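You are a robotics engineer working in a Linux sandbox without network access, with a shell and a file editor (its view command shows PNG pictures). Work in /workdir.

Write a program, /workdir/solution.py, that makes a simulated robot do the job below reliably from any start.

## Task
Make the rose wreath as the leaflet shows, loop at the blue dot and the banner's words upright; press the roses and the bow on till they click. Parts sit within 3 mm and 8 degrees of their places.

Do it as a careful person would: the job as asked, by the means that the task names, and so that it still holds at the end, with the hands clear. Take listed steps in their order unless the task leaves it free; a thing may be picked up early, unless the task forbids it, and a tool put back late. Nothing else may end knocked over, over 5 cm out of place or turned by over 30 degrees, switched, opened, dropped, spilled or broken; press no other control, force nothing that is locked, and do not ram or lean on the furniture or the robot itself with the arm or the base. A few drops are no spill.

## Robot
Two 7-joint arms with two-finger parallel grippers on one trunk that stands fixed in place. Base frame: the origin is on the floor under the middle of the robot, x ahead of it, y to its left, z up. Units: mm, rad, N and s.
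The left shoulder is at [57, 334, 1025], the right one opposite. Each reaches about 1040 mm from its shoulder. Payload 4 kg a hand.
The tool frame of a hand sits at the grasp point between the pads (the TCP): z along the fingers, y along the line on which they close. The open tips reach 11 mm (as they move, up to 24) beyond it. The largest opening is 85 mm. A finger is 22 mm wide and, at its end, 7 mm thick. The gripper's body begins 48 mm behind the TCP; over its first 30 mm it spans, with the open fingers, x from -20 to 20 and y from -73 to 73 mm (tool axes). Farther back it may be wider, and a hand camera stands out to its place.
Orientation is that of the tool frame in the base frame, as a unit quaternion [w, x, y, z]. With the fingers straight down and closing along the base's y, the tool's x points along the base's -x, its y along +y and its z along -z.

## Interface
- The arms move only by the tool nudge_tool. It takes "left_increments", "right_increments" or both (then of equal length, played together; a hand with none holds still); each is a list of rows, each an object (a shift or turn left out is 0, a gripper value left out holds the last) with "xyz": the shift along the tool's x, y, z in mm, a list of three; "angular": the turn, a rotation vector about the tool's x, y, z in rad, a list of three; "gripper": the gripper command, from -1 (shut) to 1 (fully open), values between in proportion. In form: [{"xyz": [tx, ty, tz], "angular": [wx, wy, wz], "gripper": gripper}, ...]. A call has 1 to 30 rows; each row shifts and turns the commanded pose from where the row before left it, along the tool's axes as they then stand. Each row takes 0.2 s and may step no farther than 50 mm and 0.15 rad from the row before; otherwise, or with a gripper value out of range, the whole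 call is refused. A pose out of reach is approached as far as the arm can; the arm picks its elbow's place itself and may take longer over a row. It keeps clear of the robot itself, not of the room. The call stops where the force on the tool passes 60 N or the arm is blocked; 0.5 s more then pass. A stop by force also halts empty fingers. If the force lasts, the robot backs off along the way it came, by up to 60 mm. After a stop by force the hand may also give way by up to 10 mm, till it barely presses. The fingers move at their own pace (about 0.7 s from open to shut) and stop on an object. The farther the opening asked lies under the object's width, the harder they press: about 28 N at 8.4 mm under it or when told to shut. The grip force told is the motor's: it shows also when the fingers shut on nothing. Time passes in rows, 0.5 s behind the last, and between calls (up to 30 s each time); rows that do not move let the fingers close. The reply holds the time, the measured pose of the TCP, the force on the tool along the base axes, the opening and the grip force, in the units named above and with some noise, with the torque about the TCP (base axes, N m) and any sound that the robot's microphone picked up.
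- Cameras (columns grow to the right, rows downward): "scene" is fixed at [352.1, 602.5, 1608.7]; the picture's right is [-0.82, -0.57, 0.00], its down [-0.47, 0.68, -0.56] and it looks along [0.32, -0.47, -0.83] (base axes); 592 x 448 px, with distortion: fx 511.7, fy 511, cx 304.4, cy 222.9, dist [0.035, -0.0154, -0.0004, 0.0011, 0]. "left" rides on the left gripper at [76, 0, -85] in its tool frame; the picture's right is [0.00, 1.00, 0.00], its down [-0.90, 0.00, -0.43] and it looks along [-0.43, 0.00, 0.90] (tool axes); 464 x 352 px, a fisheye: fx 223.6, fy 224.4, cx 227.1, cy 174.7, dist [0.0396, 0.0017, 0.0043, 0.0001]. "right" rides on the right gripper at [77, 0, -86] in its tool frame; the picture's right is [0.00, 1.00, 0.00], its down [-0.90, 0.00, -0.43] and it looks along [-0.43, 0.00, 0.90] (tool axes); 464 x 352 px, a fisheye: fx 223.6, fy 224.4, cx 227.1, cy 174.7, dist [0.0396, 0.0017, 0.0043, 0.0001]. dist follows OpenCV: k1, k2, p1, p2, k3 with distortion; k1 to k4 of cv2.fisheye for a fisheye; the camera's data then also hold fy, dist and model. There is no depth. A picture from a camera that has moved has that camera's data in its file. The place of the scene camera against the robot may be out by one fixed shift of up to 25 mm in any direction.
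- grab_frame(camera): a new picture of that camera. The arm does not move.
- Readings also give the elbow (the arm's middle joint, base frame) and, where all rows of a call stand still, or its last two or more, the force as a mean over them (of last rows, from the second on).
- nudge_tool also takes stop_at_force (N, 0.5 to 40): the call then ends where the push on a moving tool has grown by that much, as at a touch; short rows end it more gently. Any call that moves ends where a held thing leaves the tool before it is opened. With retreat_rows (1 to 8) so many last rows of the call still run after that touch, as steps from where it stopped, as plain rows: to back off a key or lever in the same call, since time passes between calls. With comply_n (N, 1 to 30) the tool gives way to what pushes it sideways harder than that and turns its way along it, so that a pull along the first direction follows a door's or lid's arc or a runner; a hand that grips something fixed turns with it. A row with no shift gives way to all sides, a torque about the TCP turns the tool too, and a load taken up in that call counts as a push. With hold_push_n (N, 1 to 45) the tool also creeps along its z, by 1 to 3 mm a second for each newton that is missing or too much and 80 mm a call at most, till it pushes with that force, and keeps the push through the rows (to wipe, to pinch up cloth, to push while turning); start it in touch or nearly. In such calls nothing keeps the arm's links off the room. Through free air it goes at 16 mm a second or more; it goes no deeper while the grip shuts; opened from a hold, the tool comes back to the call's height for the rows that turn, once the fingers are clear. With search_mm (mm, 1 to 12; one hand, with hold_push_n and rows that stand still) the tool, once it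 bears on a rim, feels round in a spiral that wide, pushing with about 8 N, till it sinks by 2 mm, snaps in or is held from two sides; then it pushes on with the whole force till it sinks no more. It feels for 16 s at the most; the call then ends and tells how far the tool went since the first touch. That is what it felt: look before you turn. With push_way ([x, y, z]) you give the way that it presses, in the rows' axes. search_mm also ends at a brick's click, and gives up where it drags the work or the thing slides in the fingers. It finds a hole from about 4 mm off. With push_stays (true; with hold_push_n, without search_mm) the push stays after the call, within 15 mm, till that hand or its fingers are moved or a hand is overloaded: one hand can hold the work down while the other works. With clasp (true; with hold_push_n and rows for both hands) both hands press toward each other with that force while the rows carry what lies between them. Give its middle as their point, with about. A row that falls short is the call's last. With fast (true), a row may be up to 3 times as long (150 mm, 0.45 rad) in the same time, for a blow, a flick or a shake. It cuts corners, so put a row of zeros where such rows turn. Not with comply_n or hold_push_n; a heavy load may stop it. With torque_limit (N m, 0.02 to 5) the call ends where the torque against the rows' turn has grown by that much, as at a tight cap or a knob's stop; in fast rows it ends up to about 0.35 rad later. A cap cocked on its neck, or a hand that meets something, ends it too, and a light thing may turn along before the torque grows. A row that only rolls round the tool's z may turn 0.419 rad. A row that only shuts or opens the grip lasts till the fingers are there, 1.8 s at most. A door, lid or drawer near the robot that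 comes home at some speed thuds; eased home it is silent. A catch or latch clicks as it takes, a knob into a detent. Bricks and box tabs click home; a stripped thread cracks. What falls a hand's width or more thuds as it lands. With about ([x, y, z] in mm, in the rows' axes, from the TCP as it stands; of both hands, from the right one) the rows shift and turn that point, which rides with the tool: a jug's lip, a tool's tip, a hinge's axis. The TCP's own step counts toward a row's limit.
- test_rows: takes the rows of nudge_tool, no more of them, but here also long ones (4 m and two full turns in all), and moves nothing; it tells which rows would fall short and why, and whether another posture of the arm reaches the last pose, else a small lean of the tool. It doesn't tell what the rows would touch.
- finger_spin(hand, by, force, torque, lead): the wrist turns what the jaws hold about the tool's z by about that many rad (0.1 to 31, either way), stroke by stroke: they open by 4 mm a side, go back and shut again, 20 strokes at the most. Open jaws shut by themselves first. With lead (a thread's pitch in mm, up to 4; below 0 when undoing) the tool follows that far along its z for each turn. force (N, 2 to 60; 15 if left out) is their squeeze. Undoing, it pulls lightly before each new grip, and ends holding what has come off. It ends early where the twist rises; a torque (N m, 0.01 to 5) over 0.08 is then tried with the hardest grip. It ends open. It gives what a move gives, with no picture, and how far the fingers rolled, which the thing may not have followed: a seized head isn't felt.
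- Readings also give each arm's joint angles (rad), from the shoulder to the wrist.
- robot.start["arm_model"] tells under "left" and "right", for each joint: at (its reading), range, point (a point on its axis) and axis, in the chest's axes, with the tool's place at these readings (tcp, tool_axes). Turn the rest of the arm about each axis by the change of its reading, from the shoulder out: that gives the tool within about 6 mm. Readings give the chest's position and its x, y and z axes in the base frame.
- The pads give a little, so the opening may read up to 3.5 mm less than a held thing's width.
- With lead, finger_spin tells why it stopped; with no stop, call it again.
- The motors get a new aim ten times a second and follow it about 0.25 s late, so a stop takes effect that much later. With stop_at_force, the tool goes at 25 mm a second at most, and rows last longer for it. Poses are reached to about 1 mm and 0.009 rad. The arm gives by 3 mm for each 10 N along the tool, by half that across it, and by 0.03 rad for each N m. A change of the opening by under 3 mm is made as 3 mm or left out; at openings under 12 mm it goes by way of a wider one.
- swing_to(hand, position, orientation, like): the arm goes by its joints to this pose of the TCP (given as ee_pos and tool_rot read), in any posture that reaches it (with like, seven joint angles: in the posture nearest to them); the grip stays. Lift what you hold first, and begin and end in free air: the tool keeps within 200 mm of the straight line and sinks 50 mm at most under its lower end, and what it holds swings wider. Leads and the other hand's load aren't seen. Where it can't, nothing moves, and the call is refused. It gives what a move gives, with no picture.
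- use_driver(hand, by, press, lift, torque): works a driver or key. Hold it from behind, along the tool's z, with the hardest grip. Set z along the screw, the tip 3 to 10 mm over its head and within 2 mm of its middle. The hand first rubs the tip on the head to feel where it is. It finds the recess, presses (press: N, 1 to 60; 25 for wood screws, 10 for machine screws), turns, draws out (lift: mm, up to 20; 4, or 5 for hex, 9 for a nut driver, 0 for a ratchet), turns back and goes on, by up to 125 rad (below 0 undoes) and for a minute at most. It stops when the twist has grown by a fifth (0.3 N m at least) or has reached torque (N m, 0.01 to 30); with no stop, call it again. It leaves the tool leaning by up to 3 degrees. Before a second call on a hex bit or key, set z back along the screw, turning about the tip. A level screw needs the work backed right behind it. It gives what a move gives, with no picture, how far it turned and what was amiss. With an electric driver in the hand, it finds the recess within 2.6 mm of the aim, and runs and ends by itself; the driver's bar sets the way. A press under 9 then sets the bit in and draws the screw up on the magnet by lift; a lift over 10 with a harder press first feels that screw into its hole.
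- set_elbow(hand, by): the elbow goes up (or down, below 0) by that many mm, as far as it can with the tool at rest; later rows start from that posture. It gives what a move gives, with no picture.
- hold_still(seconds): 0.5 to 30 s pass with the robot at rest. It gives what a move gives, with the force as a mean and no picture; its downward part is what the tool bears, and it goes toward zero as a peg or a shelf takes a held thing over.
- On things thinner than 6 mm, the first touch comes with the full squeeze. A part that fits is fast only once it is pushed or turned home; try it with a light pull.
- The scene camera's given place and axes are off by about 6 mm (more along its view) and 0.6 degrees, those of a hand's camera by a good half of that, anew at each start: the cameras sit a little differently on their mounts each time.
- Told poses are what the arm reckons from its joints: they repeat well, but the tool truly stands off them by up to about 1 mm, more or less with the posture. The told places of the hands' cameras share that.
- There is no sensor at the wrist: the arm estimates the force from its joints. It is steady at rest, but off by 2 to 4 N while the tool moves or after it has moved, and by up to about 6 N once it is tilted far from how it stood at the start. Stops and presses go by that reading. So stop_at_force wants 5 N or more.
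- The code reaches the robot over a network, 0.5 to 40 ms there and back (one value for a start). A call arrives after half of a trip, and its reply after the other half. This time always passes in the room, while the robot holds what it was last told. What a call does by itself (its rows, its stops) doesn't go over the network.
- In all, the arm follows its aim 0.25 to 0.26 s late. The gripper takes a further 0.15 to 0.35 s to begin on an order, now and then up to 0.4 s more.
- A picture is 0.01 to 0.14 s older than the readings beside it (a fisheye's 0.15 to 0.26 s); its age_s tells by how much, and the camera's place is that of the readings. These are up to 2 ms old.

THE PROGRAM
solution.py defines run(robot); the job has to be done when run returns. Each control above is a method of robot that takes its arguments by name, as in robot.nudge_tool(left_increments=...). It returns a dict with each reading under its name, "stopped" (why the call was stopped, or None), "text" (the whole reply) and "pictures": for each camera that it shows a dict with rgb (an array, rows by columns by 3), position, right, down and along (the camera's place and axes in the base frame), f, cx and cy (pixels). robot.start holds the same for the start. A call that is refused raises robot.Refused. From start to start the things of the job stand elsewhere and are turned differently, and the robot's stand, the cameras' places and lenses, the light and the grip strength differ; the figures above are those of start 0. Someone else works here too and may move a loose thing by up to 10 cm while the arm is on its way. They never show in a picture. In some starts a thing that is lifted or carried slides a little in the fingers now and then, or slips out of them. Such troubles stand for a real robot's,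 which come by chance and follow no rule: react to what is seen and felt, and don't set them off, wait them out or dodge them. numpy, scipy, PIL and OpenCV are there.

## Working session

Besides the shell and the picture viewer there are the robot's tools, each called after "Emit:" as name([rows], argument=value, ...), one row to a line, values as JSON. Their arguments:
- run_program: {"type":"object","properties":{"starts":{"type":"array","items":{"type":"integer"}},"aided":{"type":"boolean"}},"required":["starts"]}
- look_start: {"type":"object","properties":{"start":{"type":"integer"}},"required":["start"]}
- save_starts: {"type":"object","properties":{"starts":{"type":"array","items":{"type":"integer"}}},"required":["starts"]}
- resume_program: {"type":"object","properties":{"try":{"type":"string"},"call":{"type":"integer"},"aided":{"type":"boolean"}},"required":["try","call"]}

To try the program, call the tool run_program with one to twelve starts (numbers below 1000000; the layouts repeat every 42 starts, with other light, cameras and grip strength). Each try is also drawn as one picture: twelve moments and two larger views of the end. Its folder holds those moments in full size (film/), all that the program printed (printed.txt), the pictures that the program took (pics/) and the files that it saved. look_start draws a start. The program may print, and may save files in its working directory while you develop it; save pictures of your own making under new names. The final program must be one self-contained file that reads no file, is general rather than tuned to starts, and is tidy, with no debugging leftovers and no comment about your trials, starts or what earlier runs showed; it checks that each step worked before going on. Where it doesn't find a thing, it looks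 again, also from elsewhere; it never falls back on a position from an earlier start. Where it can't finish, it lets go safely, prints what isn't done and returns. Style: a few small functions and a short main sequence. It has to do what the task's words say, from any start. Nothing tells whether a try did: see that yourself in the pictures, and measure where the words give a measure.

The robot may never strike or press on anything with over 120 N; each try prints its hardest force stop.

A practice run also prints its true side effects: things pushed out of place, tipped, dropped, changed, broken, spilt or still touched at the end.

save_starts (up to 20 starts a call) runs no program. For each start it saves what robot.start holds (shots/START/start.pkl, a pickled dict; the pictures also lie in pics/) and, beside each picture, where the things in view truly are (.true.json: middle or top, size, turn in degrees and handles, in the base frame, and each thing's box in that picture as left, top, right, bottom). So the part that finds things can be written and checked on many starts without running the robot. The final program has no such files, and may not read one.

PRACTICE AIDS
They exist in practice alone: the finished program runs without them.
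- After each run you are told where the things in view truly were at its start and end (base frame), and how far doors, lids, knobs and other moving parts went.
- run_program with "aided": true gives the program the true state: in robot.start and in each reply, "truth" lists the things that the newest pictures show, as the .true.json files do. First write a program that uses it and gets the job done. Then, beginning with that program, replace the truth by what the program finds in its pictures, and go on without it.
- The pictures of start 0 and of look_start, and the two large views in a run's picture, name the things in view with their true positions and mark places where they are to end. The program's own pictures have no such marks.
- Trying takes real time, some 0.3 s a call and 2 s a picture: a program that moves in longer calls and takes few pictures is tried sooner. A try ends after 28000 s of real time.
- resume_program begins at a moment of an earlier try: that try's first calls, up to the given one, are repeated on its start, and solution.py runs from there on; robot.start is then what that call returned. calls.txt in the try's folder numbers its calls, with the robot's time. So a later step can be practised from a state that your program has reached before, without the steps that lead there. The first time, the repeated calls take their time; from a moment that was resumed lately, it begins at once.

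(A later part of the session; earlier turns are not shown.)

```bash
cd /workdir; cat p/3_kinds.py p/4_fit.py
```

```text
# ---------------------------------------------------------------- the parts

class Kind:
    """A sort of part. Its frame has the origin under its hole, z up and y along the line on which the fingers close.

    pieces: convex point sets, each with the index of its colour (None for a hole)
    period: the turn after which it looks the same; headings: the turns at which it can be held or put on
    contact, depth: how high it is held and how far the finger tips go past that
    gap, squeeze: the opening to come down with, and the widest and narrowest one to close to
    give: a tilt and a lean of the hand against the part that are still comfortable
    seat, twist: its height on the wreath and its turn from the peg's radius; top: where it is pressed, if it clicks
    rolls: by how many degrees it is apt to be off level about its x
    """

    def __init__(self, name, colours, pieces, *, period, headings, contact, depth, gap, squeeze, give, seat, twist,
                 top=None, rolls=6):
        self.name, self.colours, self.period, self.headings = name, colours, period, headings
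        self.contact, self.depth, self.gap, self.squeeze, self.give = contact * UP, depth, gap, squeeze, give
        self.seat, self.twist, self.top, self.rolls = seat, twist, top, rolls
        self.points = np.concatenate([points for points, _ in pieces])
        self.middle = (self.points.min(0) + self.points.max(0)) / 2
        ends = np.cumsum([0] + [len(points) for points, _ in pieces])
        self.spans = [(slice(a, b), index) for a, b, (_, index) in zip(ends, ends[1:], pieces)]

    def footprint(self, heading, step):
        """The part seen from above, on a grid of that step."""
        half = int(np.abs(self.points).max() / step) + 6
        image = np.zeros((2 * half + 1,) * 2, np.uint8)
        for span, index in self.spans:
            if index in (0, 2):
                fill(image, carry(turn('z', heading), self.points[span])[:, 1::-1] / step + half, 1)
        return image


def banner_pieces():
    strips = [(box((x, x + 20.5), (-14, 14), (0, 3)), 0) for x in np.arange(-102.5, 102, 20.5)]
    return strips + [(lathe((3.5, 1.5)) + (x, 0, 0), None) for x in (-90.6, 90.6)]


def loop_pieces():
    ring = [np.array([r * unit(a + b) + (32.6, 0, z) for b in (0, 30) for r in (8, 13.1) for z in (.7, 2.7)]) for a in range(0, 360, 30)]
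    return [(points, 0) for points in [lathe((7.7, 0), (7.7, 10.6)), box((6, 22), (-5, 5), (.7, 2.7))] + ring]


def leaf_pieces():
    blade = np.array([(x, side * y, 4 + x / 13) for x, y in ((6, 2), (18.4, 10.8), (28.2, 8.7), (40, 0)) for side in (-1, 1)])
    return [(lathe((7.5, 0), (7.5, 7.4)), 0), (blade, 0), (blade * [-1, 1, 1], 0)]


def rose_pieces():
    petal = np.array([r * unit(a) + 26.1 * UP for r, a in ((10, 0), (24.5, 9), (24.5, -9), (21.9, 28), (21.9, -28))] + [(9, 0, 12)])
    outside = [lathe((13.5, 10.3), (20.5, 26))] + [carry(turn('z', a), petal) for a in range(0, 360, 72)]
    return [(lathe((6.8, 0), (6.8, 10.3)), 1), (lathe((20.5, 26), (19.5, 28.5), (11.6, 33.1)), 0)] + [(points, 2) for points in outside]


def bow_pieces():
    t = np.linspace(0, np.pi, 9)
    edge = np.c_[29.6 * np.sin(t), 4.5 + 7.1 * np.sin(t), 15.8 + 9.3 * np.sin(2 * t) * np.abs(np.sin(t)) ** 1.2]
    half = [np.r_[edge[i:i + 2], edge[i:i + 2] * [1, -1, 1]] for i in range(8)]
    half.append(carry(turn('z', 23), np.r_[box((-5, 6), (0,), (11.6,)), box((-5, 6), (-34,), (7.7,))]))
    ribbon = half + [points * [-1, 1, 1] for points in half] + [box((-5.6, 5.6), (-7.2, 7.2), (11, 22.6))]
    return [(lathe((6.8, 0), (6.8, 10.3)), 1)] + [(points, 0) for points in ribbon]


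BANNER = Kind('banner', ['paper'], banner_pieces(), period=180, headings=[0], contact=1.5, depth=6, gap=45, squeeze=[26],
              give=(14, 3), seat=760, twist=-90, rolls=.5)
LOOP = Kind('loop', ['blue'], loop_pieces(), period=360, headings=[0], contact=6.5, depth=4.5, gap=30, squeeze=[0],
            give=(14, 3), seat=760, twist=0)
LEAF = Kind('leaf pair', ['green'], leaf_pieces(), period=180, headings=[0, 180], contact=4.5, depth=3.5, gap=30, squeeze=[0],
            give=(14, 3), seat=763, twist=20)
BOW = Kind('bow', ['blue', 'green'], bow_pieces(), period=360, headings=[0], contact=18, depth=5, gap=34, squeeze=[20, 12],
           give=(12, 5), seat=772, twist=-90, top=25)
WHITE, PINK, YELLOW, RED = ROSES = [
    Kind(name + ' rose', [colour, 'green'], rose_pieces(), period=72, headings=range(0, 360, 15), contact=28, depth=16, gap=58,
         squeeze=[42.8, 36], give=(25, 0), seat=772, twist=0, top=35.5)
    for name, colour in (('white', 'white'), ('pink', 'reddish'), ('yellow', 'yellow'), ('red', 'reddish'))]

# The leaflet's steps; pegs count anticlockwise from the blue dot.
STEPS = ([(BANNER, 0), (LOOP, 0)] + [(LEAF, peg) for peg in range(1, 9)]
         + [(WHITE, 1), (WHITE, 6), (PINK, 2), (PINK, 5), (YELLOW, 3), (YELLOW, 8), (RED, 4), (RED, 7), (BOW, 0)])


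# ---------------------------------------------------------------- finding parts in pictures

class Patch:
    """The piece of a picture round a part, to be compared with the part's outline."""

    def __init__(self, view, kind, pose, margin=16):
        self.view, self.kind = view, kind
        uv = view.pixels(carry(pose, kind.points))
        self.low = np.clip(uv.min(0) - margin, 0, np.subtract(view.open.shape[::-1], 24)).astype(int)
        high = np.maximum(uv.max(0) + margin, self.low + 16).astype(int)
        window = np.s_[self.low[1]:high[1], self.low[0]:high[0]]
        self.weight = np.dstack([view.clear(colour)[window] * weight for colour, weight in zip(kind.colours, (1, 1.7))])
        self.seen = np.dstack([view.mask(colour)[window] for colour in kind.colours])
        self.pale, self.even = view.mask('pale')[window], view.mask('even')[window]

    def drawn(self, pose):
        """The part's colours at a pose, and where its smooth outside shows."""
        points = carry(pose, self.kind.points)
        uv = (self.view.pixels(points) - self.low) * 3 + 1
        distance = np.linalg.norm(points - self.view.at, axis=1)
        image = np.zeros((*np.multiply(self.pale.shape, 3), 3), np.uint8)
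        for span, index in sorted(self.kind.spans, key=lambda piece: 0 if piece[1] is None else -distance[piece[0]].mean()):
            fill(image, uv[span], (255 * (index in (0, 2)), 255 * (index == 1), 255 * (index == 2)))
        small = cv2.GaussianBlur(np.float32(cv2.resize(image, self.pale.shape[::-1], interpolation=cv2.INTER_AREA)) / 255, (0, 0), .8)
        return small[..., :self.seen.shape[2]], small[..., 2]

    def difference(self, drawn, outside):
        """The outside of a white rose has the table's colour, so anything pale may be that, but its outline has to be on an edge."""
        if self.kind is not WHITE:
            return (drawn - self.seen) * self.weight
        bloom, stalk = np.moveaxis(drawn, -1, 0)
        wrong = bloom - np.maximum(self.seen[..., 0], .8 * outside * self.pale)
        return np.dstack([np.maximum(wrong, .5 * wrong), stalk - self.seen[..., 1], 8 * bloom * (1 - bloom) * self.even]) * self.weight[..., [0, 1, 0]]

    def residual(self, pose, blur):
        return cv2.GaussianBlur(self.difference(*self.drawn(pose)), (0, 0), blur).ravel()

    def misfit(self, *poses):
        """How much of the part and its near surroundings disagrees with the picture, as a share of the part."""
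        drawn, outside = (np.max(images, 0) for images in zip(*map(self.drawn, poses)))
        near = cv2.dilate(drawn.sum(-1), np.ones((13, 13)))[..., None] > .5
        return ((self.difference(drawn, outside) ** 2 * near).sum() + 30) / ((drawn * self.weight).sum() + 30)


def fit(kind, views, pose, slack, blurs=(3, 3, 1.5, 1.5, 1.5, .7, .7, .7)):
    """Moves a pose till the part's outline matches the views; slack is how far off it may be, in mm and degrees about its axes."""
    patches = [Patch(view, kind, pose) for view in views]
    stiffness = 8 / np.square(slack)

    def posed(x):
        return pose @ frame(kind.contact + x[:3], Rotation.from_rotvec(np.radians(x[3:])).as_matrix()) @ frame(-kind.contact)

    def residual(x, blur):
        sunk = max(0, TABLE - 2 - carry(posed(x), kind.points)[:, 2].min())
        return np.concatenate([patch.residual(posed(x), blur) for patch in patches] + [[2 * len(views) * sunk]])

    x = np.zeros(6)
    for count, blur in enumerate(blurs):
        steps = np.array([.7, .7, .9, 2, 2, 1.5]) * (-1) ** count
        now = residual(x, blur)
        slope = np.array([(residual(x + step, blur) - now) for step in np.diag(steps)]) / steps[:, None]
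        x -= np.clip(np.linalg.solve(slope @ slope.T + np.diag(stiffness), slope @ now + stiffness * x), -5 * abs(steps), 5 * abs(steps))
    return posed(x), max(patch.misfit(posed(x)) for patch in patches)


def drift(before, after, pixel):
    """By how many pixels the pattern round a pixel has moved between two pictures, and how alike they are there."""
    def pattern(view, size):
        light = np.log(cv2.getRectSubPix(view.raw.sum(-1), (size, size), tuple(map(float, pixel))) + 20)
        return np.tanh(15 * (cv2.GaussianBlur(light, (0, 0), 1) - cv2.GaussianBlur(light, (0, 0), 2.5)))

    _, likeness, _, at = cv2.minMaxLoc(cv2.matchTemplate(pattern(after, 65), pattern(before, 45), cv2.TM_CCOEFF_NORMED))
    return apart(at, 10), likeness


def overlay(views, colour, grid):
    """A colour's map on a level grid, taken mostly from the views that look straight down on each place."""
    total, weights = 0, 1e-9
    for view in views:
        weight = view.sample(view.clear(colour), grid) * (100 / np.linalg.norm(grid - view.at, axis=-1)) ** 5
        total, weights = total + weight * view.sample(view.mask(colour), grid), weights + weight
    return np.float32(total / weights)


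def sightings(kind, views, centre, reach, step=3.):
    """Rough poses at which the views show something like the part, the likeliest first."""
    grid = level_grid(centre - reach - 110, centre + reach + 110, BOARD + 8 + .6 * kind.contact[2], step)
    seen = overlay(views, kind.colours[0], grid)
    if kind is WHITE:  # of one that lies on its side, little but the stalk may stand out
        seen = np.maximum(seen, .4 * cv2.dilate(opened(overlay(views, 'green', grid), disc(3)), disc(int(36 / step))))
    headings = np.arange(0, kind.period, 6 if kind is BANNER else 12)
    scores = []
    for heading in headings:
        inside = kind.footprint(heading, step)
        around = cv2.dilate(inside, np.ones((7, 7))) - inside
        scores.append(cv2.filter2D(seen, -1, inside / inside.sum() - around / around.sum()))
    score, best = np.max(scores, 0), np.argmax(scores, 0)
    peaks = (score == ndimage.maximum_filter(score, int(50 / step))) & (score > .18) & (np.abs(grid - centre)[..., :2].max(-1) < reach)
    if kind in (PINK, RED):
        peaks &= (cv2.blur(overlay(views, 'deep red', grid), (7, 7)) > .5 * cv2.blur(seen, (7, 7))) == (kind is RED)
    found = []
    for i, j in np.argwhere(peaks)[np.argsort(-score[peaks])]:
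        peak = np.zeros_like(seen)
        peak[i, j] = 1
        covered = cv2.dilate(peak, kind.footprint(headings[best[i, j]], step)[::-1, ::-1])
        if seen[covered > 0].mean() > .7 * score[i, j]:  # else it is mostly a part that has been found already
            found.append(frame([*grid[i, j, :2], BOARD + (0 if kind.top else 8)]) @ turn('z', headings[best[i, j]]))
            seen *= 1 - cv2.dilate(covered, disc(5))
    return found


def clutter_round(kind, views, pose):
    """Points on whatever else shows round a part, such as the pins of the board; they rise toward the middle of each patch."""
    grid = level_grid(pose[:3, 3] - 80, pose[:3, 3] + 80, BOARD + 7, 2.)
    votes = 0
    for view in views:
        free = cv2.erode(deepcopy(view).disregard(kind, pose).bare, disc(7))
        votes = votes + view.sample(free * (cv2.dilate(view.mask('clutter'), disc(3)) - .45), grid)
    inside = ndimage.distance_transform_edt(closed(np.uint8(votes > .3), disc(3)))
    return (grid + 3 * np.clip(inside - 2, 0, 2)[..., None] * UP)[(inside > 0) & (inside < 4.5)]


def tipped_roses(views, near):
    """The ways in which a rose can lie on its side with its stalk at the greenest spot near a place."""
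    grid = level_grid(near - 40, near + 40, BOARD + 4, 1.)
    green = cv2.GaussianBlur(overlay(views, 'green', grid), (0, 0), 4)
    stalk = grid[np.unravel_index(green.argmax(), green.shape)]
    return [frame(stalk) @ turn('z', heading) @ turn('y', 60) @ frame(-4 * UP) for heading in range(0, 360, 10)]


def distinct(poses, axes):
    """Leaves out each pose whose axes point nearly as those of an earlier one."""
    kept = []
    for pose in poses:
        if all((pose * other)[:3, axes].sum(0).min() < .96 for other in kept):
            kept.append(pose)
    return kept


def identify(kind, views, pose):
    """Tries a part in all orientations about a rough pose; gives the pose that suits the views best, and its misfit."""
    pose, _ = fit(kind, views, pose, (10, 10, 20, 6, 6, 20), (5, 4, 4, 3, 3, 2))
    patches = [Patch(view, kind, pose, 40) for view in views]
    guesses = [frame(carry(pose, kind.middle), axes) @ frame(-kind.middle) for axes in Rotation.random(900, 0).as_matrix()]
    guesses += tipped_roses(views, carry(pose, kind.middle)) if kind in ROSES else []
    guesses.sort(key=lambda guess: sum(np.square(patch.residual(guess, 4)).sum() for patch in patches))
    guesses = distinct(guesses[:200], [2] if kind in ROSES else [0, 2])
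    guesses[14:] = [pose, pose @ frame(kind.middle) @ turn('x', 180) @ frame(-kind.middle)]
    tries = [fit(kind, views, guess, (8, 8, 8, 20, 20, 20), (4, 3, 3, 2, 2, 1.5, 1.5)) for guess in guesses]
    note('tries', *sorted({(round(float(m), 3), int(slant_of(p))) for p, m in tries})[:8])
    afloat = [max(0, carry(pose, kind.points)[:, 2].min() - BOARD - 1) * (kind in ROSES) for pose, _ in tries]
    return tries[np.argmin([misfit + slant_of(pose) / 20000 + by / 150 for (pose, misfit), by in zip(tries, afloat)])]


def by_its_vein(views, leaf):
    """The pose of a leaf pair that lies about flat, turned over if its pale veins, which show on the upper side only, say so."""
    blades = np.array([[[(side * x, y, 4 + x / 13) for y in np.arange(-4, 4.1, .5)] for x in range(11, 32)] for side in (-1, 1)])
    across = np.concatenate([np.log(view.sample(view.raw[..., 0], carry(leaf, blades)) + 10).mean(1) for view in views])
    veined = np.median((across[:, 4:-4] - np.maximum(across[:, :-8], across[:, 8:])).max(1)) > .035
    middle = frame(5.7 * UP)
    note('vein', (across[:, 4:-4] - np.maximum(across[:, :-8], across[:, 8:])).max(1) * 100, slant_of(leaf))
    if slant_of(leaf) > 145 if veined else slant_of(leaf) < 35 and (leaf @ middle)[2, 3] < BOARD + 10.5:
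        return fit(LEAF, views, leaf @ middle @ turn('x', 180) @ np.linalg.inv(middle), (3, 3, 3, 6, 6, 6))[0]
    return leaf


def untangle(kind, views, pose):
    """Explains what shows about a pose as two parts lying across each other; gives their poses, the upper first, and the misfit."""
    level = frame(pose[:3, 3]) @ turn('z', heading_of(pose[:3, 0]))
    guesses = [level @ frame([x, y, 0]) @ turn('z', by) for x, y, by in product(range(-48, 49, 6), range(-30, 31, 5), range(0, 180, 12))]
    patch = Patch(views[0], kind, pose, 70)
    seen = (patch.seen * patch.weight)[::2, ::2].ravel()
    drawn = np.array([(patch.drawn(guess)[0] * patch.weight)[::2, ::2].ravel() for guess in guesses])
    inside = np.argsort(drawn @ (1 - seen) / (drawn.sum(1) + 1))[:150]
    errors = [np.square(np.maximum(drawn[index], drawn[inside]) - seen).sum(1) for index in inside]
    pair = [guesses[inside[index]] for index in np.unravel_index(np.argmin(errors), np.shape(errors))]
    for _ in range(6):
        rest = [deepcopy(view).disregard(kind, pair[0]) for view in views]
        pair = [fit(kind, rest, pair[1], (5, 5, 6, 8, 8, 10), (3, 2, 1.5, 1.5))[0], pair[0]]
    return sorted(pair, key=lambda part: -part[2, 3]), max(Patch(view, kind, pose, 70).misfit(*pair) for view in views)
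```

```bash
cd /workdir; cat p/5_hoop.py p/6_arm.py
```

```text
# ---------------------------------------------------------------- the hoop and the room round it

def hoop_pose(x):
    return frame([x[0], x[1], 0]) @ turn('z', x[2])


def place_of(hoop, kind, peg):
    """Where a part belongs on the wreath."""
    radius = PEG_CIRCLE * np.cos(np.radians(80)) if kind is BANNER else PEG_CIRCLE
    return hoop_pose(hoop) @ turn('z', 40 * peg) @ frame([radius, 0, kind.seat]) @ turn('z', kind.twist)


def spot_hoop(views):
    """Rough place of the hoop: where an outer and an inner circle of edges lie, turned to where the band is bluest."""
    grid = level_grid((330, -420), (980, 420), HOOP_TOP - 2, 3.)
    k = level_grid((-126, -126), (127, 127), 0, 3.)
    r = apart(k, 0) + 1e-6
    ring = np.exp(-(r - HOOP_OUT) ** 2 / 18) / HOOP_OUT - np.exp(-(r - HOOP_IN) ** 2 / 18) / HOOP_IN
    ring /= np.abs(ring).sum()
    score = 0
    for view in views:
        gx, gy = np.gradient(cv2.GaussianBlur(np.log(view.sample(view.raw, grid)[..., 2] + 10), (0, 0), 1))
        size = np.hypot(gx, gy) + .03
        score = score + cv2.filter2D(gx / size, -1, ring * k[..., 0] / r) + cv2.filter2D(gy / size, -1, ring * k[..., 1] / r)
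    centre = grid[np.unravel_index(score.argmax(), score.shape)]
    band = centre + np.linspace(82, 102, 6)[:, None, None] * unit(np.arange(360.))
    blueness = 0
    for view in views:
        red, _, blue = np.moveaxis(view.sample(view.raw, band) + 10, -1, 0)
        blueness = blueness + (view.sample(view.open, band) * np.maximum(0, np.log(blue / red))).mean(0)
    return np.r_[centre[:2], ndimage.gaussian_filter1d(blueness, 5, mode='wrap').argmax()], score.max() / len(views)


def hoop_circles(hoop):
    centre = np.r_[hoop[:2], HOOP_TOP]
    return (centre, HOOP_OUT), (centre, HOOP_IN), (centre + (PEG_CIRCLE + .7) * unit(hoop[2]), DOT)


def edge_pixels(view, centre, radius, reach):
    """Pixels on the outline of the hoop or of the blue dot, near where it is expected; their heights; and pixels per mm there."""
    out = unit(np.arange(0, 360, 6 if radius == DOT else 2))
    rim = centre + radius * out
    out = -out if radius == HOOP_IN else out
    if radius != DOT:
        rim[((view.at - rim) * out).sum(1) > 0, 2] = TABLE
    steps = np.arange(-reach - 2, reach + 2.1, .25)
    along = np.cross(out, UP)[:, None, None] * np.linspace(-1, 1, 5)[:, None, None] * min(1.5, radius / 15)
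    colour = view.sample(view.rgb, rim[:, None, None] + out[:, None, None] * steps[:, None] + along).mean(1) + 3
    red, green, blue = np.moveaxis(colour, -1, 0)
    level = (red - blue) / colour.sum(-1) if radius == DOT else blue / blue.mean(1, keepdims=True)
    slope = ndimage.gaussian_filter1d(level, 2, axis=1, order=1)
    row, peak = np.arange(len(out)), slope[:, 8:-8].argmax(1) + 8
    a, b, c = (slope[row, peak + i] for i in (-1, 0, 1))
    found = rim + out * (steps[peak] + .25 * np.clip(.5 * (a - c) / (a - 2 * b + c - 1e-9), -1, 1))[:, None]
    inside, outside = (np.log(colour[row, peak + i] / green[row, peak + i, None]) for i in (-8, 8))
    good = (b > .01) & (b >= np.maximum(a, c)) & (view.sample(view.bare, found) > .9)
    if radius == DOT:
        good &= (inside[:, 2] > inside[:, 0]) & (outside[:, 0] > outside[:, 2])
    else:
        good &= (abs(inside[:, 0] - .2) < .15) & (outside[:, 2] > inside[:, 2] + .08) & (outside[:, 2] < -.12)
    found -= .7 * out * (found[:, 2:] == TABLE)  # the width of the shadow at the foot
    pixels = view.pixels(found)
    return pixels[good], found[good, 2:], apart(view.pixels(found + out), pixels)[good]


def fit_hoop(views, hoop, reaches, calibrate=False):
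    """Fits the hoop's x, y and turn to its edges, and with calibrate also the camera's mount. Tells how many edge points agree."""
    x = np.r_[hoop, np.zeros(6 * calibrate)]
    slack = np.array([5, 5, 1, 6, 6, 6, 1.5, 1.5, 1.5])[:len(x)]

    def gaps(x):
        seen = [view.mount(x[3:]) if calibrate else view for view in views]
        return np.concatenate([(apart(view.on_level(pixels, z), centre) - radius) * scale for view, found in zip(seen, edges)
                               for (pixels, z, scale), (centre, radius) in zip(found, hoop_circles(x))])

    for reach in reaches:
        edges = [[edge_pixels(view, *circle, reach) for circle in hoop_circles(x)] for view in views]
        before = np.r_[x[:3], np.zeros(6 * calibrate)]
        x = least_squares(lambda x: np.r_[gaps(x), (x - before) / slack], x, loss='soft_l1', f_scale=.5).x
        agreeing = (abs(gaps(x)) < .8).sum()
    return x, agreeing


def spot_peg(view, tip, ground, base):
    """Where the tip of a free peg shows, near where it is expected; None if it does not.

    The peg rises from that height, out of a pale or blue disc of radius base, or else out of a collar or the banner.
    """
    grid = level_grid(tip - 30, tip + 30, PEG_TOP, .25)
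    k = level_grid((-22, -22), (22.1, 22.1), 0, .25)
    foot = (view.at - tip) * (PEG_TOP - ground) / (view.at[2] - ground)
    shaft = np.min([apart(k, share * foot) for share in np.linspace(0, 1, 11)], 0) < 3
    red, green, blue = np.moveaxis(np.log(view.sample(view.rgb, grid) + 5), -1, 0)
    if base:
        beyond = apart(k, foot) * (view.at[2] - ground) / (view.at[2] - PEG_TOP) - base
        inside, around = (abs(beyond + 1.5) < 1.5) & ~shaft, (abs(beyond - 1.5) < 1.5) & ~shaft
        image = 2 * blue - 1.4 * red
    else:
        inside, around = shaft, (apart(k, foot) < 6) & ~shaft
        image = np.clip(2 * red - green - blue, -.2, .5) * .7 + .3 * red * (ground > 765)
    score = cv2.filter2D(image, -1, inside / inside.sum() - around / around.sum())
    score[apart(grid, tip) > 9] = 0
    found = grid[np.unravel_index(score.argmax(), score.shape)]
    note('peg', found - tip, score.max(), foot)
    return found if score.max() > (.33 if ground > 765 else .18) else None


def rough_balance(view):
    """Gains that give the table, the largest bright thing in a picture from high up, its known colour."""
    colours = cv2.blur(view.raw, (3, 3))[view.open > 0] + 1
    low, high = np.percentile(colours[:, 2], (60, 80))
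    colours = colours[(colours[:, 2] >= low) & (colours[:, 2] <= high)]
    return np.exp([.085, 0, -.205] - np.median(np.log(colours / colours[:, 1:2]), 0))


def white_balance(views, hoop):
    """Gains that give the hoop's band its known colour."""
    band = np.r_[hoop[:2], HOOP_TOP] + np.array([80, 105.])[:, None, None] * unit(np.arange(0, 360, 6.))
    colours = np.concatenate([view.sample(view.raw, band)[view.sample(view.open, band) > .9] for view in views]) + 1
    return np.exp([.17, 0, -.41] - np.median(np.log(colours / colours[:, 1:2]), 0))


class Skyline:
    """How high pale things such as the leaflet may stand: lines of sight that end on bare wood vote for free air."""

    LOW, STEP, LEVELS = np.array([150., -850.]), 8., np.arange(TABLE, 1000, 10)

    def __init__(self):
        self.grid = level_grid(self.LOW, (1100, 850), 0, self.STEP)
        self.votes = np.zeros(self.grid.shape[:2] + self.LEVELS.shape)
        self.height = np.where(self.grid[..., 0] < 400, TABLE, 1040.)

    def carve(self, view):
        pale = cv2.blur(view.mask('paper'), (5, 5))
        labels, _ = ndimage.label(opened(np.uint8((pale < .5) & (view.open > 0)), np.ones((21, 21))))
        vote = np.float32(np.where((labels > 0) & (np.bincount(labels.ravel()) > 6000)[labels], 1, -.5 * pale * view.open))
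        for level, z in enumerate(self.LEVELS[self.LEVELS < view.at[2] - 40]):
            self.votes[..., level] += view.sample(vote, self.grid + z * UP)
        free = (self.votes > 0) & (ndimage.minimum_filter1d(self.votes, 7, origin=-3) >= 0) | (self.grid[..., :1] < 400)
        height = np.where(free.any(-1), self.LEVELS[free.argmax(-1)], 1040.)
        # what could not be seen past is taken to rise steeply, like the leaflet
        self.height = np.minimum(height, 795 + 2.75 * self.STEP * ndimage.distance_transform_edt(height > 795))

    def at(self, points):
        index = np.clip(np.round((points[..., :2] - self.LOW) / self.STEP), 0, np.subtract(self.height.shape, 1)).astype(int)
        return self.height[index[..., 0], index[..., 1]]


# ---------------------------------------------------------------- the arms

def hand_points(opening):
    """Points on the outside of the hand and its camera, in the tool frame."""
    y, z = opening / 2, tip_reach(opening)
    return np.r_[box((-11, 11), (-y - 8, y + 8), (z,)), box((-11, 11), (-y - 14, y + 14), (z - 20,)),
                 box((-15, 15), (-y - 34, y + 34), (z - 46,)), box((-20, 20), np.linspace(-1, 1, 5) * (58 + y / 3), (-55,)),
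                 box((-42, 42), (-35, 0, 35), (-90, -130, -170, -215, -260, -300)), box((60, 100), (-22, 22), (-66,))]


def clash(tools, opening, obstacles):
    """By how many mm some points reach into the way of the fingers, for each pose of the tool."""
    x, y, z = np.moveaxis((obstacles - tools[:, None, :3, 3]) @ tools[:, :3, :3], -1, 0)
    behind = tip_reach(opening) - z
    return np.min([13 + .1 * behind - abs(x), opening / 2 + 9 + .55 * behind - abs(y), behind + 1], 0).max(1, initial=0)


class Arm:
    def __init__(self, robot, side, skyline):
        self.robot, self.side, self.skyline, self.reply = robot, side, skyline, robot.start
        self.sign = 1 if side == 'left' else -1
        self.error, self.gains = np.zeros(6), np.ones(3)
        self.pose = self.measured()
        self.clicked, self.held, self.gap, self.taken_from, self.at_grip = False, None, 85, None, None
        self.survey, self.close_up, self.leads, self.board = [], [], {}, None

    def read(self, name):
        return np.array(self.reply[f'{self.side}_{name}'], float)

    def measured(self):
        return frame(self.read('ee_pos'), Rotation.from_quat(np.roll(self.read('tool_rot'), -1)).as_matrix())

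    def wrist(self, pose):
        return pose[..., :3, 3] - HAND * pose[..., :3, 2] - SHOULDER[self.side]

    def roll(self, pose):
        """The heading against the arm's own direction, counted so that the last joint works from 25 to 280 degrees."""
        across = pose[..., :3, 1]
        return (self.sign * (heading_of(across) - 90 - heading_of(self.wrist(pose))) + 27) % 360 - 27

    def heading(self, pose):
        return heading_of(self.wrist(pose)) + self.sign * self.roll(pose)

    def angles(self, pose):
        """The tool's spin, counted the way round that the wrist allows, and its slant about the base's x and y; in degrees."""
        slant = Rotation.align_vectors(-pose[:3, 2], UP)[0]
        spin = heading_of(slant.inv().apply(-pose[:3, 0]))
        return np.r_[self.heading(pose) + wrapped(spin - self.heading(pose)), slant.as_rotvec(degrees=True)[:2]]

    def strain(self, poses, opening, others=(), own=None):
        """How awkward poses are, for reach and for what stands round them; over about 10 is not to be tried."""
        wrist = self.wrist(poses) + 30 * UP
        reach = np.linalg.norm(wrist, axis=-1)
        droop = np.arccos(np.clip((reach ** 2 + FOREARM ** 2 - UPPER_ARM ** 2) / (2 * reach * FOREARM), -1, 1))
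        bend = np.degrees(np.arccos((wrist * poses[..., :3, 2]).sum(-1) / reach) - droop)
        cost = np.maximum(0, reach - 700) ** 2 / 60 + np.maximum(0, 400 - reach) / 10 + np.maximum(0, bend - 104) ** 2 / 10
        cost += np.maximum(0, abs(self.roll(poses) - 152) - 120) ** 2 / 15 + (slant_of(poses) - 180) ** 2 / 500
        points = carry(poses, hand_points(opening))
        ground = self.skyline.at(points) + 4
        if own is not None:
            ground[apart(points, own) < 42] = TABLE
        for other in others:
            ground = np.maximum(ground, other[2] - 6 * np.maximum(0, apart(points, other) - 25))
        sunk = np.maximum(ground, TABLE + 25) - points[..., 2]
        sunk[..., :8] = np.where(ground > TABLE + 25, sunk, 0)[..., :8]
        return cost + np.minimum(np.maximum(0, sunk).max(-1), 60) / 2

    def play(self, rows, **options):
        for first in range(0, len(rows), 30):
            self.reply = self.robot.nudge_tool(**{self.side + '_increments': rows[first:first + 30]}, **options)
            self.clicked |= 'snap' in str(self.reply.get('heard'))
            if self.reply['stopped'] or 'out of reach' in self.reply['text']:
                self.pose = self.measured()
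            if self.reply['stopped']:
                return False
        return True

    def line(self, start, end, step):
        """Poses along a straight line, turning the way round that the wrist allows."""
        first, last = (np.r_[pose[:3, 3], self.angles(pose)] for pose in (start, end))
        count = int(max(np.linalg.norm((last - first)[:3]) / step, abs(last - first)[3:].sum() / 8)) + 1
        return [frame(x[:3], Rotation.from_rotvec([*x[4:], 0], degrees=True).as_matrix()) @ tool_pose([0, 0, 0], x[3])
                for x in np.linspace(first, last, count + 1)]

    def rows(self, pose, step=45.):
        way, self.pose = self.line(self.pose, pose, step), pose
        return [{'xyz': step[:3, 3].tolist(), 'angular': Rotation.from_matrix(step[:3, :3]).as_rotvec().tolist()}
                for step in (np.linalg.inv(a) @ b for a, b in zip(way, way[1:]))]

    def go(self, *way, step=45., **options):
        """Goes through poses in free air and makes sure that it got there."""
        if not self.play([row for pose in way for row in self.rows(pose, step)] + [{}, {}], **options):
            raise Trouble(f'the {self.side} arm was stopped: {self.reply["stopped"]}')
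        measured = self.measured()
        if np.linalg.norm((measured - way[-1])[:3, 3]) > 5 or angle_between(measured, way[-1]) > 3:
            self.pose = measured
            raise Trouble(f'the {self.side} arm did not get to {way[-1][:3, 3].round()}')
        turned = Rotation.from_matrix(measured[:3, :3] @ self.pose[:3, :3].T).as_rotvec()
        self.pose = frame((.7 * self.pose + .3 * measured)[:3, 3], Rotation.from_rotvec(.3 * turned).as_matrix() @ self.pose[:3, :3])

    def swing(self, ahead, out):
        """Goes high over a place on its own side by the joints, into the posture from which the wrist turns farthest."""
        pose = tool_pose([ahead, out * self.sign, 1000], 15 * self.sign)
        turned = np.roll(Rotation.from_matrix(pose[:3, :3]).as_quat(), 1)
        with suppress(self.robot.Refused):
            self.reply = self.robot.swing_to(hand=self.side, position=pose[:3, 3].tolist(), orientation=turned.tolist(), like=ELBOW_UP)
            self.pose = self.measured()
        note('swung', self.read('joint angles'))
        self.travel(pose)

    def untwist(self):
        """A steep slant of the hand can leave the wrist bent the wrong way, where it soon comes to its stops."""
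        if self.read('joint angles')[5] < 0:
            with suppress(Trouble):
                self.travel(tool_pose([500, 330 * self.sign, 1000], self.heading(self.pose)), 950)
            self.swing(520, 300)

    def settle(self, pose):
        """Goes to a pose close by and takes out what the joints leave over."""
        for _ in range(3):
            self.go(pose, step=10)
            if apart(self.read('ee_pos'), pose[:3, 3]) < .4:
                break
            self.pose = frame(self.read('ee_pos'), self.pose[:3, :3])

    def detour(self, start, end):
        """Poses nearer to the robot by way of which the hand keeps clear of tall things; none if the straight way is clear."""
        def cost(between):
            poses = np.concatenate([self.line(a, b, 15) for a, b in zip([start] + between, between + [end])])
            points = carry(poses, hand_points(self.read('opening')))
            return np.maximum(0, self.skyline.at(points) + 10 - points[..., 2]).max(1).sum() + len(poses) / 2

        limits = np.arange(max(start[0, 3], end[0, 3]), 480, -40)
        return min(([frame([x - pose[0, 3], 0, 0]) @ pose for pose in (start, end) if pose[0, 3] > x] for x in limits), key=cost, default=[])

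    def travel(self, pose, height=875.):
        """Up, across at a height of the TCP, and down. A wrist that is bent nearly to its stop is eased first."""
        def above(end):
            over = raised(end, height - end[2, 3])
            wrist = self.wrist(over)
            return [frame(-max(0, np.linalg.norm(wrist) - 722) * unit(heading_of(wrist))) @ over] if end[2, 3] < height else []

        if self.read('joint angles')[5] > 1.9:
            self.go(tool_pose(self.pose[:3, 3] + 30 * UP, self.heading(self.pose)))
        up, down = [self.pose] + above(self.pose), above(pose) + [pose]
        between = self.detour(up[-1], down[0])
        if between: note('detour', up[-1], down[0], between[0][0, 3])
        self.go(*up[1:], *between, *down)

    def feel(self, pose, force, step=5.):
        """Moves gently toward a pose; tells whether it got there without meeting that force."""
        return self.play(self.rows(pose, step) + [{}], stop_at_force=force)

    def grip(self, opening):
        self.play([{'gripper': float(np.clip(opening / 42.5 - 1, -1, 1))}, {}])

    def pinch(self, opening, least):
        """Feels for a brittle part, each time from wider and a little farther, and grips it firmly only from a light touch."""
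        self.grip(opening)
        while self.read('grasp_force') < 4 and opening > least:
            note('pinch', opening, self.read('opening'), self.read('grasp_force'))
            touching = self.read('grasp_force') > .45
            if not touching:
                self.grip(opening + 4)
            opening -= 3.05 if touching else .6
            self.grip(opening)

    def holding(self):
        return self.read('grasp_force') > 2 and self.read('opening') > 3

    def look(self):
        picture = self.robot.grab_frame(camera=self.side)['pictures'][self.side]
        return View(picture, float(self.read('opening'))).correct(self.error, self.gains)

    def look_at(self, target, distance, heading=None, aside=0, ahead=-.17):
        """Takes a picture of a place from above, at about that heading if one is given; None if it is out of reach."""
        self.untwist()
        heading = self.heading(self.pose) if heading is None else heading
        eyes = [CAMERA_AT + distance * np.array(way) for way in ((ahead, aside, .985), (-.45, aside, .92), (-.45, aside, 1.15))]
        options = [(tool_pose(target, heading + by, tilt) @ frame(-eye), abs(by) / 60 + 3 * rank)
                   for rank, eye in enumerate(eyes) for by in range(-180, 180, 15) for tilt in (0, 10, 20, 30)]
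        poses, costs = map(np.array, zip(*options))
        costs += self.strain(poses, self.read('opening'))
        if costs.min() > 16:
            return None
        self.travel(poses[costs.argmin()])
        view = self.look()
        self.skyline.carve(view)
        return view

    def park(self):
        self.travel(tool_pose([420, 450 * self.sign, 1000], 45 * self.sign), 920)
```

```bash
cd /workdir; sed -n 1,360p p/7_job.py
```

```text
# ---------------------------------------------------------------- the job

class Bench:
    """The two arms and what is known of the hoop."""

    def __init__(self, robot):
        self.skyline = Skyline()
        self.arms = self.left, self.right = Arm(robot, 'left', self.skyline), Arm(robot, 'right', self.skyline)
        self.hoop, self.active, self.home, self.overview, self.drawn_to = None, None, None, [], 0
        self.done, self.clutter, self.bumps, self.beneath = [], [], [], []
        self.dice = np.random.default_rng(0)

    def use(self, arm):
        if self.active not in (None, arm):
            self.active.park()
        self.active = arm
        return arm

    def centre(self):
        return np.r_[self.hoop[:2], HOOP_TOP]

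    def tip(self, peg):
        return carry(hoop_pose(self.hoop), PEG_CIRCLE * unit(40. * peg) + PEG_TOP * UP)

    def known(self):
        """The parts on the wreath, and any that lies under the part being fetched, with their poses."""
        return [(kind, place_of(self.hoop, kind, peg)) for kind, peg in self.done] + self.beneath

    def without_done(self, view):
        view.ignore('blue', self.tip(0) + lathe((DOT, HOOP_TOP - PEG_TOP)))
        for kind, pose in self.known():
            view.disregard(kind, pose)
        return view

    def blooms(self):
        """The tops of the roses that are on the wreath."""
        return [carry(place_of(self.hoop, kind, peg), kind.top * UP) for kind, peg in self.done if kind.top]

    def loose_blooms(self, but_at):
        """The tops of the roses and the bow that are still waiting."""
        return [carry(lead, kind.top * UP) for kind, lead in self.waiting() if kind.top and apart(lead[:3, 3], but_at) > 30]

    def waiting(self):
        """The parts that are still to be put on, with the poses at which they were sighted."""
        to_come = [kind for kind, _ in STEPS[len(self.done) + 1:]]
        return [(kind, lead) for arm in self.arms for kind, leads in arm.leads.items()
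                for lead in [lead for lead in leads if lead[2, 3] > TABLE][:to_come.count(kind)]]

    def obstacles(self, near):
        """Points on the known things round a place."""
        points = [self.centre() + radius * unit(np.arange(0, 360, 5.)) for radius in np.linspace(HOOP_IN, HOOP_OUT, 5)]
        points += [self.tip(peg) + lathe((3, 0), (3, -9))[::3] for peg in range(9) if apart(self.tip(peg), near) > 5]
        points += [carry(pose, kind.points) for kind, pose in self.known()]
        points += [carry(lead, kind.points) for kind, lead in self.waiting() if apart(lead[:3, 3], near) > 35]
        points = np.concatenate(points + self.clutter + self.bumps)
        return points[apart(points, near) < 90]


def find_hoop(bench):
    """Finds the hoop from high up with both cameras."""
    for x, y in ((520, 300), (560, 220), (480, 260)):
        for arm in bench.arms:
            arm.swing(x, y)
        bench.overview = [arm.look() for arm in bench.arms]
        bench.hoop, score = spot_hoop(bench.overview)
        if score > .18:
            bench.home = bench.centre()
            for arm, view in zip(bench.arms, bench.overview):
                arm.gains = rough_balance(view)
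                bench.skyline.carve(view.correct(arm.error, arm.gains))
                arm.park()
            return
    raise Trouble('the hoop is not to be seen')


def calibrate(bench, arm):
    """Learns the camera's mount and colour cast from pictures of the bare hoop."""
    bench.use(arm)
    stations = (40, 250, 0), (40, 175, .3), (130, 175, -.3), (130, 240, .3), (220, 240, -.3), (220, 175, .3), (265, 175, -.2)
    for least in (150, 120, 50):
        toward = heading_of(bench.centre() - SHOULDER[arm.side])
        views = [arm.look_at(bench.centre(), distance, toward + arm.sign * roll, aside) for roll, distance, aside in stations]
        views = list(filter(None, views))
        x, agreeing = fit_hoop(views, spot_hoop(views[:1])[0], (12, 6, 3, 1.5), calibrate=True)
        if agreeing > least * len(stations):
            bench.hoop, arm.error, arm.gains = x[:3], x[3:], white_balance(views, x)
            return
        relocate_hoop(bench, arm)
    raise Trouble(f'the {arm.side} camera does not show the hoop well')


def relocate_hoop(bench, arm):
    """Looks for the hoop afresh, from well above."""
    for distance, back in ((290, 0), (260, 50), (320, 100), (230, -50)):
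        view = arm.look_at(bench.centre() - [back, 0, 0], distance)
        if view:
            hoop, agreeing = max((fit_hoop([view], guess, (9, 4, 2, 1.5)) for guess in (bench.hoop, spot_hoop([view])[0])), key=lambda found: found[1])
            if agreeing > 60:
                bench.hoop = hoop
                return view
    raise Trouble('the hoop is not to be seen')


def track_hoop(bench, view):
    """Takes the hoop's place from its edges; tells whether it was found."""
    hoop, agreeing = fit_hoop([view], bench.hoop, (4, 2, 1.5))
    if agreeing >= 25:
        bench.hoop = hoop
    return agreeing >= 25


def free_peg(bench, view, kind, peg):
    """The tip of a peg, if it shows free to take that part."""
    base = 0 if kind.top or peg in (2, 7) else 7.5 if peg else DOT
    return spot_peg(view, bench.tip(peg), kind.seat - 1.5 * bool(kind.top), base)


def track_peg(bench, view, kind, peg):
    """Turns and shifts the hoop's pose so that it agrees with a peg as seen; tells whether that peg shows free."""
    tip = free_peg(bench, view, kind, peg)
    if tip is not None:
        bench.hoop[2] += .6 * wrapped(heading_of(tip - bench.centre()) - bench.hoop[2] - 40 * peg)
        bench.hoop[:2] += (tip - bench.tip(peg))[:2]
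    return tip is not None


def room_to_pull(bench, views):
    """How far the hoop should come toward the robot for both hands to reach all of its pegs, and can over bare table."""
    wanted = bench.hoop[0] - min(620, 60 + np.sqrt(680 ** 2 - (abs(bench.hoop[1]) + 330) ** 2))
    rim = np.r_[bench.hoop[:2], TABLE] + (HOOP_OUT - 2) * unit(np.arange(130, 231, 5.))
    for pull in np.arange(25, wanted, 5):
        if np.max([view.sample(view.mask('table') * view.open, rim - [pull + 5, 0, 0]) for view in views], 0).mean() < .8:
            return pull
    return wanted


def draw_hoop_near(bench):
    """Takes a hoop that lies too far off by its band and slides it toward the robot."""
    for _ in range(3):
        if bench.hoop[0] < bench.drawn_to + 25 or room_to_pull(bench, bench.overview) < 10:
            break
        arm = bench.use(bench.left if bench.hoop[1] > -30 else bench.right)
        pull = room_to_pull(bench, bench.overview + [relocate_hoop(bench, arm)])
        note('pull', pull)
        between_pegs = 180 + wrapped(bench.hoop[2] + 20 - 180, 40)
        at = np.r_[bench.hoop[:2], TABLE + 3.5 + tip_reach(45)] + PEG_CIRCLE * unit(between_pegs)
        tool = tool_pose(at, between_pegs - 180 + 90 * arm.sign)
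        arm.grip(70)
        arm.travel(raised(tool, 60))
        if pull > 0 and arm.feel(tool, 8):
            arm.grip(38)
            if arm.holding() and abs(arm.read('opening') - 43) < 3:
                arm.feel(frame([-pull, 0, 0]) @ tool, 15)
                bench.hoop[0] += arm.pose[0, 3] - at[0]
                bench.drawn_to = bench.hoop[0]
            arm.grip(70)
        arm.go(raised(arm.pose, 60), step=10)
        relocate_hoop(bench, arm)


def outline_of_board(views, about):
    """The corners of the board on which the parts are laid out."""
    grid = level_grid(about - 230, about + 230, BOARD, 2.)
    labels, _ = ndimage.label(opened(overlay(views, 'board', grid), disc(7)) > .5)
    board = labels == 1 + np.bincount(labels[apart(grid, about) < 130], minlength=2)[1:].argmax()
    return cv2.boxPoints(cv2.minAreaRect(np.float32(grid[board][:, :2])))


def search(bench, arm, kind):
    """Yields places where a loose part may lie: the likeliest of the last survey first, then those of new ones."""
    arm.leads.get(kind, [])[[step for step, _ in STEPS[len(bench.done):]].count(kind) + 1:] = []
    side = bench.home + [10, 300 * arm.sign, 0]
    for spots in ([], [(-80, -70), (80, -70), (80, 90), (-80, 90)], [(0, -300), (-130, -180), (-130, 0), (0, 170), (130, 0), (100, -200)]):
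        if spots:
            arm.grip(85)
            bench.beneath.clear()
            views = [arm.look_at(side + [x, y * arm.sign, 0], 250) for x, y in spots]
            arm.survey = [bench.without_done(view) for view in views if view]
            arm.leads = {}
            arm.board = outline_of_board(arm.survey, side)
        if not arm.survey:
            continue
        if not arm.leads:
            for other in (ROSES + [BOW] if arm is bench.right else [BANNER, LOOP, LEAF]):
                arm.leads[other] = [pose for pose in sightings(other, arm.survey, side - [0, 100 * arm.sign, 0], 420) if is_loose(bench, other, pose)]
        while arm.leads[kind]:
            yield arm.leads[kind].pop(0)


def is_loose(bench, kind, pose):
    """Whether a pose is one for a part still to be put on: not among tall things, and not where a finished step is."""
    at = carry(pose, kind.contact)
    taken = [place_of(bench.hoop, done, peg)[:3, 3] for done, peg in bench.done if done.colours == kind.colours]
    return at[0] > 340 and bench.skyline.at(at) < 880 and all(apart(at, place) > 22 for place in taken)


class Hold:
    """A family of grips on a part: poses of the tool in its frame, how badly each grips, and how badly it suits the peg."""

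    def __init__(self, gap, squeeze, options):
        self.gap, self.squeeze = gap, squeeze
        self.grips, self.loose, self.unsuited = map(np.array, zip(*options))


@cache
def holds_of(kind):
    """The usual way to hold a part, and other ways for one that has fallen."""
    def grip(spot, heading, tilt, lean=0, aside=0, depth=kind.depth, opening=kind.squeeze[-1] + 2):
        return spot @ tool_pose([0, 0, 0], heading, tilt, lean) @ frame([aside, 0, depth - tip_reach(opening)])

    tilts = range(-180, 180, 5) if kind in ROSES else range(-100, 101, 5)
    leans = np.arange(-4, 4.1) * kind.give[1] if kind.give[1] else [0]
    usual = [(grip(frame(kind.contact), heading, tilt, lean), (lean / (kind.give[1] or 1)) ** 2, (tilt / kind.give[0]) ** 2)
             for heading, tilt, lean in product({*kind.headings, 180}, tilts, leans)]
    holds = [Hold(kind.gap, kind.squeeze, usual)]
    if kind is BOW:
        ends = frame(15.8 * UP) @ turn('z', 90)
        all_round = product((0, 180), range(-180, 180, 10), range(-20, 21, 10))
        holds.append(Hold(74, [63.5, 54], [(grip(ends, *angles, opening=59), 2 + (angles[2] / 5) ** 2, np.inf) for angles in all_round]))
    if kind in (LEAF, LOOP):
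        narrow = [(pose, loose + 1, unsuited) for pose, loose, unsuited in usual]
        for over, heading, side, tilt, lean in product((0, 180), (0, 180), (-1, 1), range(20, 46, 5), leans):
            corner = frame(kind.middle * UP) @ turn('x', over) @ turn('z', heading) @ frame([-3 * side, 0, 1 - kind.middle[2]])
            narrow.append((grip(corner, 0, side * tilt, lean, -11 * side, 0), 1 + (lean / kind.give[1]) ** 2, (tilt / kind.give[0]) ** 2))
        holds.append(Hold(23, [0], narrow))
    return holds


def squeezed(kind, held):
    """How parts at these poses in the tool frame come to sit between the pads: in their middle, the bow also square to them."""
    held, across = held.copy(), held[:, :3, 1]
    contact = carry(held, kind.contact[None])[:, 0]
    contact[:, 1] = 0
    if kind is BOW:
        squaring = np.cross(across, [0, 1, 0]) * np.trunc(1.2 * across[:, 1:2])
        held[:, :3, :3] = Rotation.from_rotvec(squaring).as_matrix() @ held[:, :3, :3]
    held[:, :3, 3] = contact - held[:, :3, :3] @ kind.contact
    return held


def releases(held):
    """Orientations in which the tool can come down to the table, and the cost of each in setting held parts upright."""
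    tools = np.array([tool_pose([0, 0, 0], 0, tilt, lean) for tilt in range(-70, 31, 4) for lean in range(-28, 29, 4)])
    left_over = np.degrees(np.arccos(np.clip(held[..., :3, 2] @ tools[:, 2, :3].T, -1, 1)))
    return tools, left_over / 4 + (180 - slant_of(tools)) ** 2 / 1000


def lowest_tip(tools, opening):
    return carry(tools, hand_points(opening)[:4])[..., 2].min(-1)


def tools_for(bench, arm, kind, goal, held):
    """The poses of the tool that bring a part to its goal, for each way it may be turned there and each way it is held; their costs.

    Where the arm is too short, the part leans by a few degrees toward the shoulder.
    """
    tools = np.array([goal @ turn('z', heading) for heading in kind.headings])[:, None] @ np.linalg.inv(held)
    wrist, about = arm.wrist(tools).reshape(-1, 3) + 38 * UP, frame(goal[:3, 3])
    short = np.clip((np.linalg.norm(wrist, axis=1) - 712) / 5.5, 0, 5)
    leans = np.tile(np.eye(4), (len(short), 1, 1))
    leans[:, :3, :3] = Rotation.from_rotvec(short[:, None] * unit(heading_of(wrist) - 90), degrees=True).as_matrix()
    tools = about @ leans.reshape(tools.shape) @ np.linalg.inv(about) @ tools
    return tools, arm.strain(tools, kind.gap, bench.blooms(), goal[:3, 3]) + short.reshape(tools.shape[:2])


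def weigh_grips(bench, arm, kind, hold, part, goal):
    """The likelier poses of the tool for one hold on a part, their costs, and how much of these is owed to things in the way."""
    tools = part @ hold.grips
    contact = carry(part, kind.contact)
    level = HOOP_TOP + 3 if apart(contact, bench.centre()) < 135 else BOARD
    floor = max(TABLE + .8, min(contact[2] - 2.5, level + 1.2))
    if kind is BOW and slant_of(part) < 35 and hold.gap == kind.gap:
        floor = contact[2] - kind.depth - .3  # over its tails
    elif kind is BOW:
        floor = min(floor, carry(part, kind.points)[:, 2].min() + 1.5)
    lift = np.maximum(0, floor - np.minimum(lowest_tip(tools, hold.squeeze[-1]), lowest_tip(tools, hold.gap)))
    tools[:, :3, 3] -= tools[:, :3, 2] * lift[:, None]
    held = squeezed(kind, np.linalg.inv(tools) @ part)
    costs = hold.loose + (2 * lift / kind.depth) ** 2 + 40 * np.maximum(0, lift / kind.depth - .7)
    costs += arm.strain(tools, hold.gap, bench.blooms() + bench.loose_blooms(contact), contact)
    costs += abs(arm.roll(tools) - arm.roll(arm.pose)) / 150 + 1e3 * (slant_of(tools) < 105)
    costs += releases(held)[1].min(1) if goal is None else hold.unsuited
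    best = np.argsort(costs)[:300]
    hindrance = 3 * clash(tools[best], hold.gap, bench.obstacles(contact))
    return tools[best], costs[best] + hindrance + (0 if goal is None else tools_for(bench, arm, kind, goal, held[best])[1].min(0)), hindrance


def choose_grip(bench, arm, kind, part, goal, noise):
    """How to take a part so that it can be brought to its goal, or without one stood up: the cost, the hindrance, the tool's pose and the hold."""
    options = [(cost, hindrance, tool, hold) for hold in holds_of(kind)
               for tool, cost, hindrance in zip(*weigh_grips(bench, arm, kind, hold, part, goal))]
    return min(options, key=lambda option: option[0] + noise * bench.dice.random())


def free_spots(bench, arm):
    """Yields the emptiest places of the board, each with a cost for being cramped or far off."""
    side = bench.home + [0, 300 * arm.sign, 0]
    grid = level_grid(side - 200, side + 200, BOARD, 2.)
    room = 2 * ndimage.distance_transform_edt(overlay(arm.survey + arm.close_up, 'board', grid) > .7)
    costs = np.maximum(0, 45 - room) ** 2 / 25 + np.maximum(0, apart(grid, SHOULDER[arm.side]) - 560) / 20
    for _ in range(10):
        best = np.unravel_index(costs.argmin(), costs.shape)
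        yield grid[best], costs[best]
        costs[apart(grid, grid[best]) < 25] = np.inf


def inside_board(arm, at):
    """How far inside the board's edge a place lies; below 0 outside."""
    return cv2.pointPolygonTest(arm.board, tuple(map(float, at[:2])), True)


def rested(arm, kind, pose):
    """A nearly level pose made level, and put on the table or the board if it is about there."""
    if kind is LEAF and slant_of(pose) > 174:
        over = frame(7.4 * UP) @ turn('x', 180)
        return rested(arm, kind, pose @ over) @ over
    if slant_of(pose) > (15 if kind in ROSES else 6):
        return pose
    at = carry(pose, kind.contact) - kind.contact
    on_board = at[2] > 752.3 if kind in (LOOP, LEAF) else inside_board(arm, at) + np.clip(2 * (at[2] - 753), -5, 5) > -6.5
    floor = BOARD if on_board else TABLE
    return frame([*at[:2], floor if at[2] < floor + (9 if kind in ROSES else 3.5) else at[2]]) @ turn('z', heading_of(pose[:3, 0]))


def recognise(bench, arm, kind, lead, wary):
    """Looks for a part near a lead, from more sides if it may not stand upright. Gives the views, its pose and the misfit."""
    views = [bench.without_done(view) for view in [arm.look_at(carry(lead, kind.contact), 185)] if view]
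    near = [pose for pose in sightings(kind, views, lead[:3, 3], 130, 2.) if is_loose(bench, kind, pose)] if views else []
    if not near:
        return views, lead, np.inf
    guesses = [min(near, key=lambda pose: apart(pose[:3, 3], lead[:3, 3]))]
    if kind is WHITE:
        guesses.append(min(tipped_roses(views, guesses[0][:3, 3]), key=Patch(views[0], kind, guesses[0], 50).misfit))
    part, misfit = min((fit(kind, views, guess, (8, 8, 6, kind.rolls, 6, 20), (4, 3, 3, 2, 2)) for guess in guesses), key=lambda found: found[1])
    note('first', part, misfit)
    fallen = slant_of(part) > 8 or kind in (LOOP, LEAF) and part[2, 3] < BOARD + 3.5
    if misfit < (1.3 if wary or kind is BOW else .75) and (wary or fallen or misfit > .11) and kind is not BANNER:
        heading = arm.heading(arm.pose)
        more = [arm.look_at(carry(part, kind.middle), 165, heading + by, aside, -.35) for by, aside in ((90, .35), (180, 0), (270, -.35))]
        views += [bench.without_done(view) for view in more if view]
        part, misfit = identify(kind, views, part)
        if kind is LEAF and misfit > .2:
            (upper, lower), both = untangle(kind, views, part)
            note('untangle', upper, lower, both, misfit)
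            if both < min(.25, .6 * misfit):
                bench.beneath.append((kind, lower))
                views, part, misfit = [view.disregard(kind, lower) for view in views], upper, both
        if kind is LEAF:
            part = by_its_vein(views, part)
    if kind is BANNER and part[1, 0] > 0:
        part = part @ turn('z', 180)
    return views, part, misfit


def is_on_edge(kind, part):
    return kind in (LOOP, LEAF) and abs(part[2, 1]) > .3


def is_hemmed_in(bench, kind, part, hindrance):
    """Whether a fallen part is better slid clear before it is gripped; on the wreath that is a last resort."""
```

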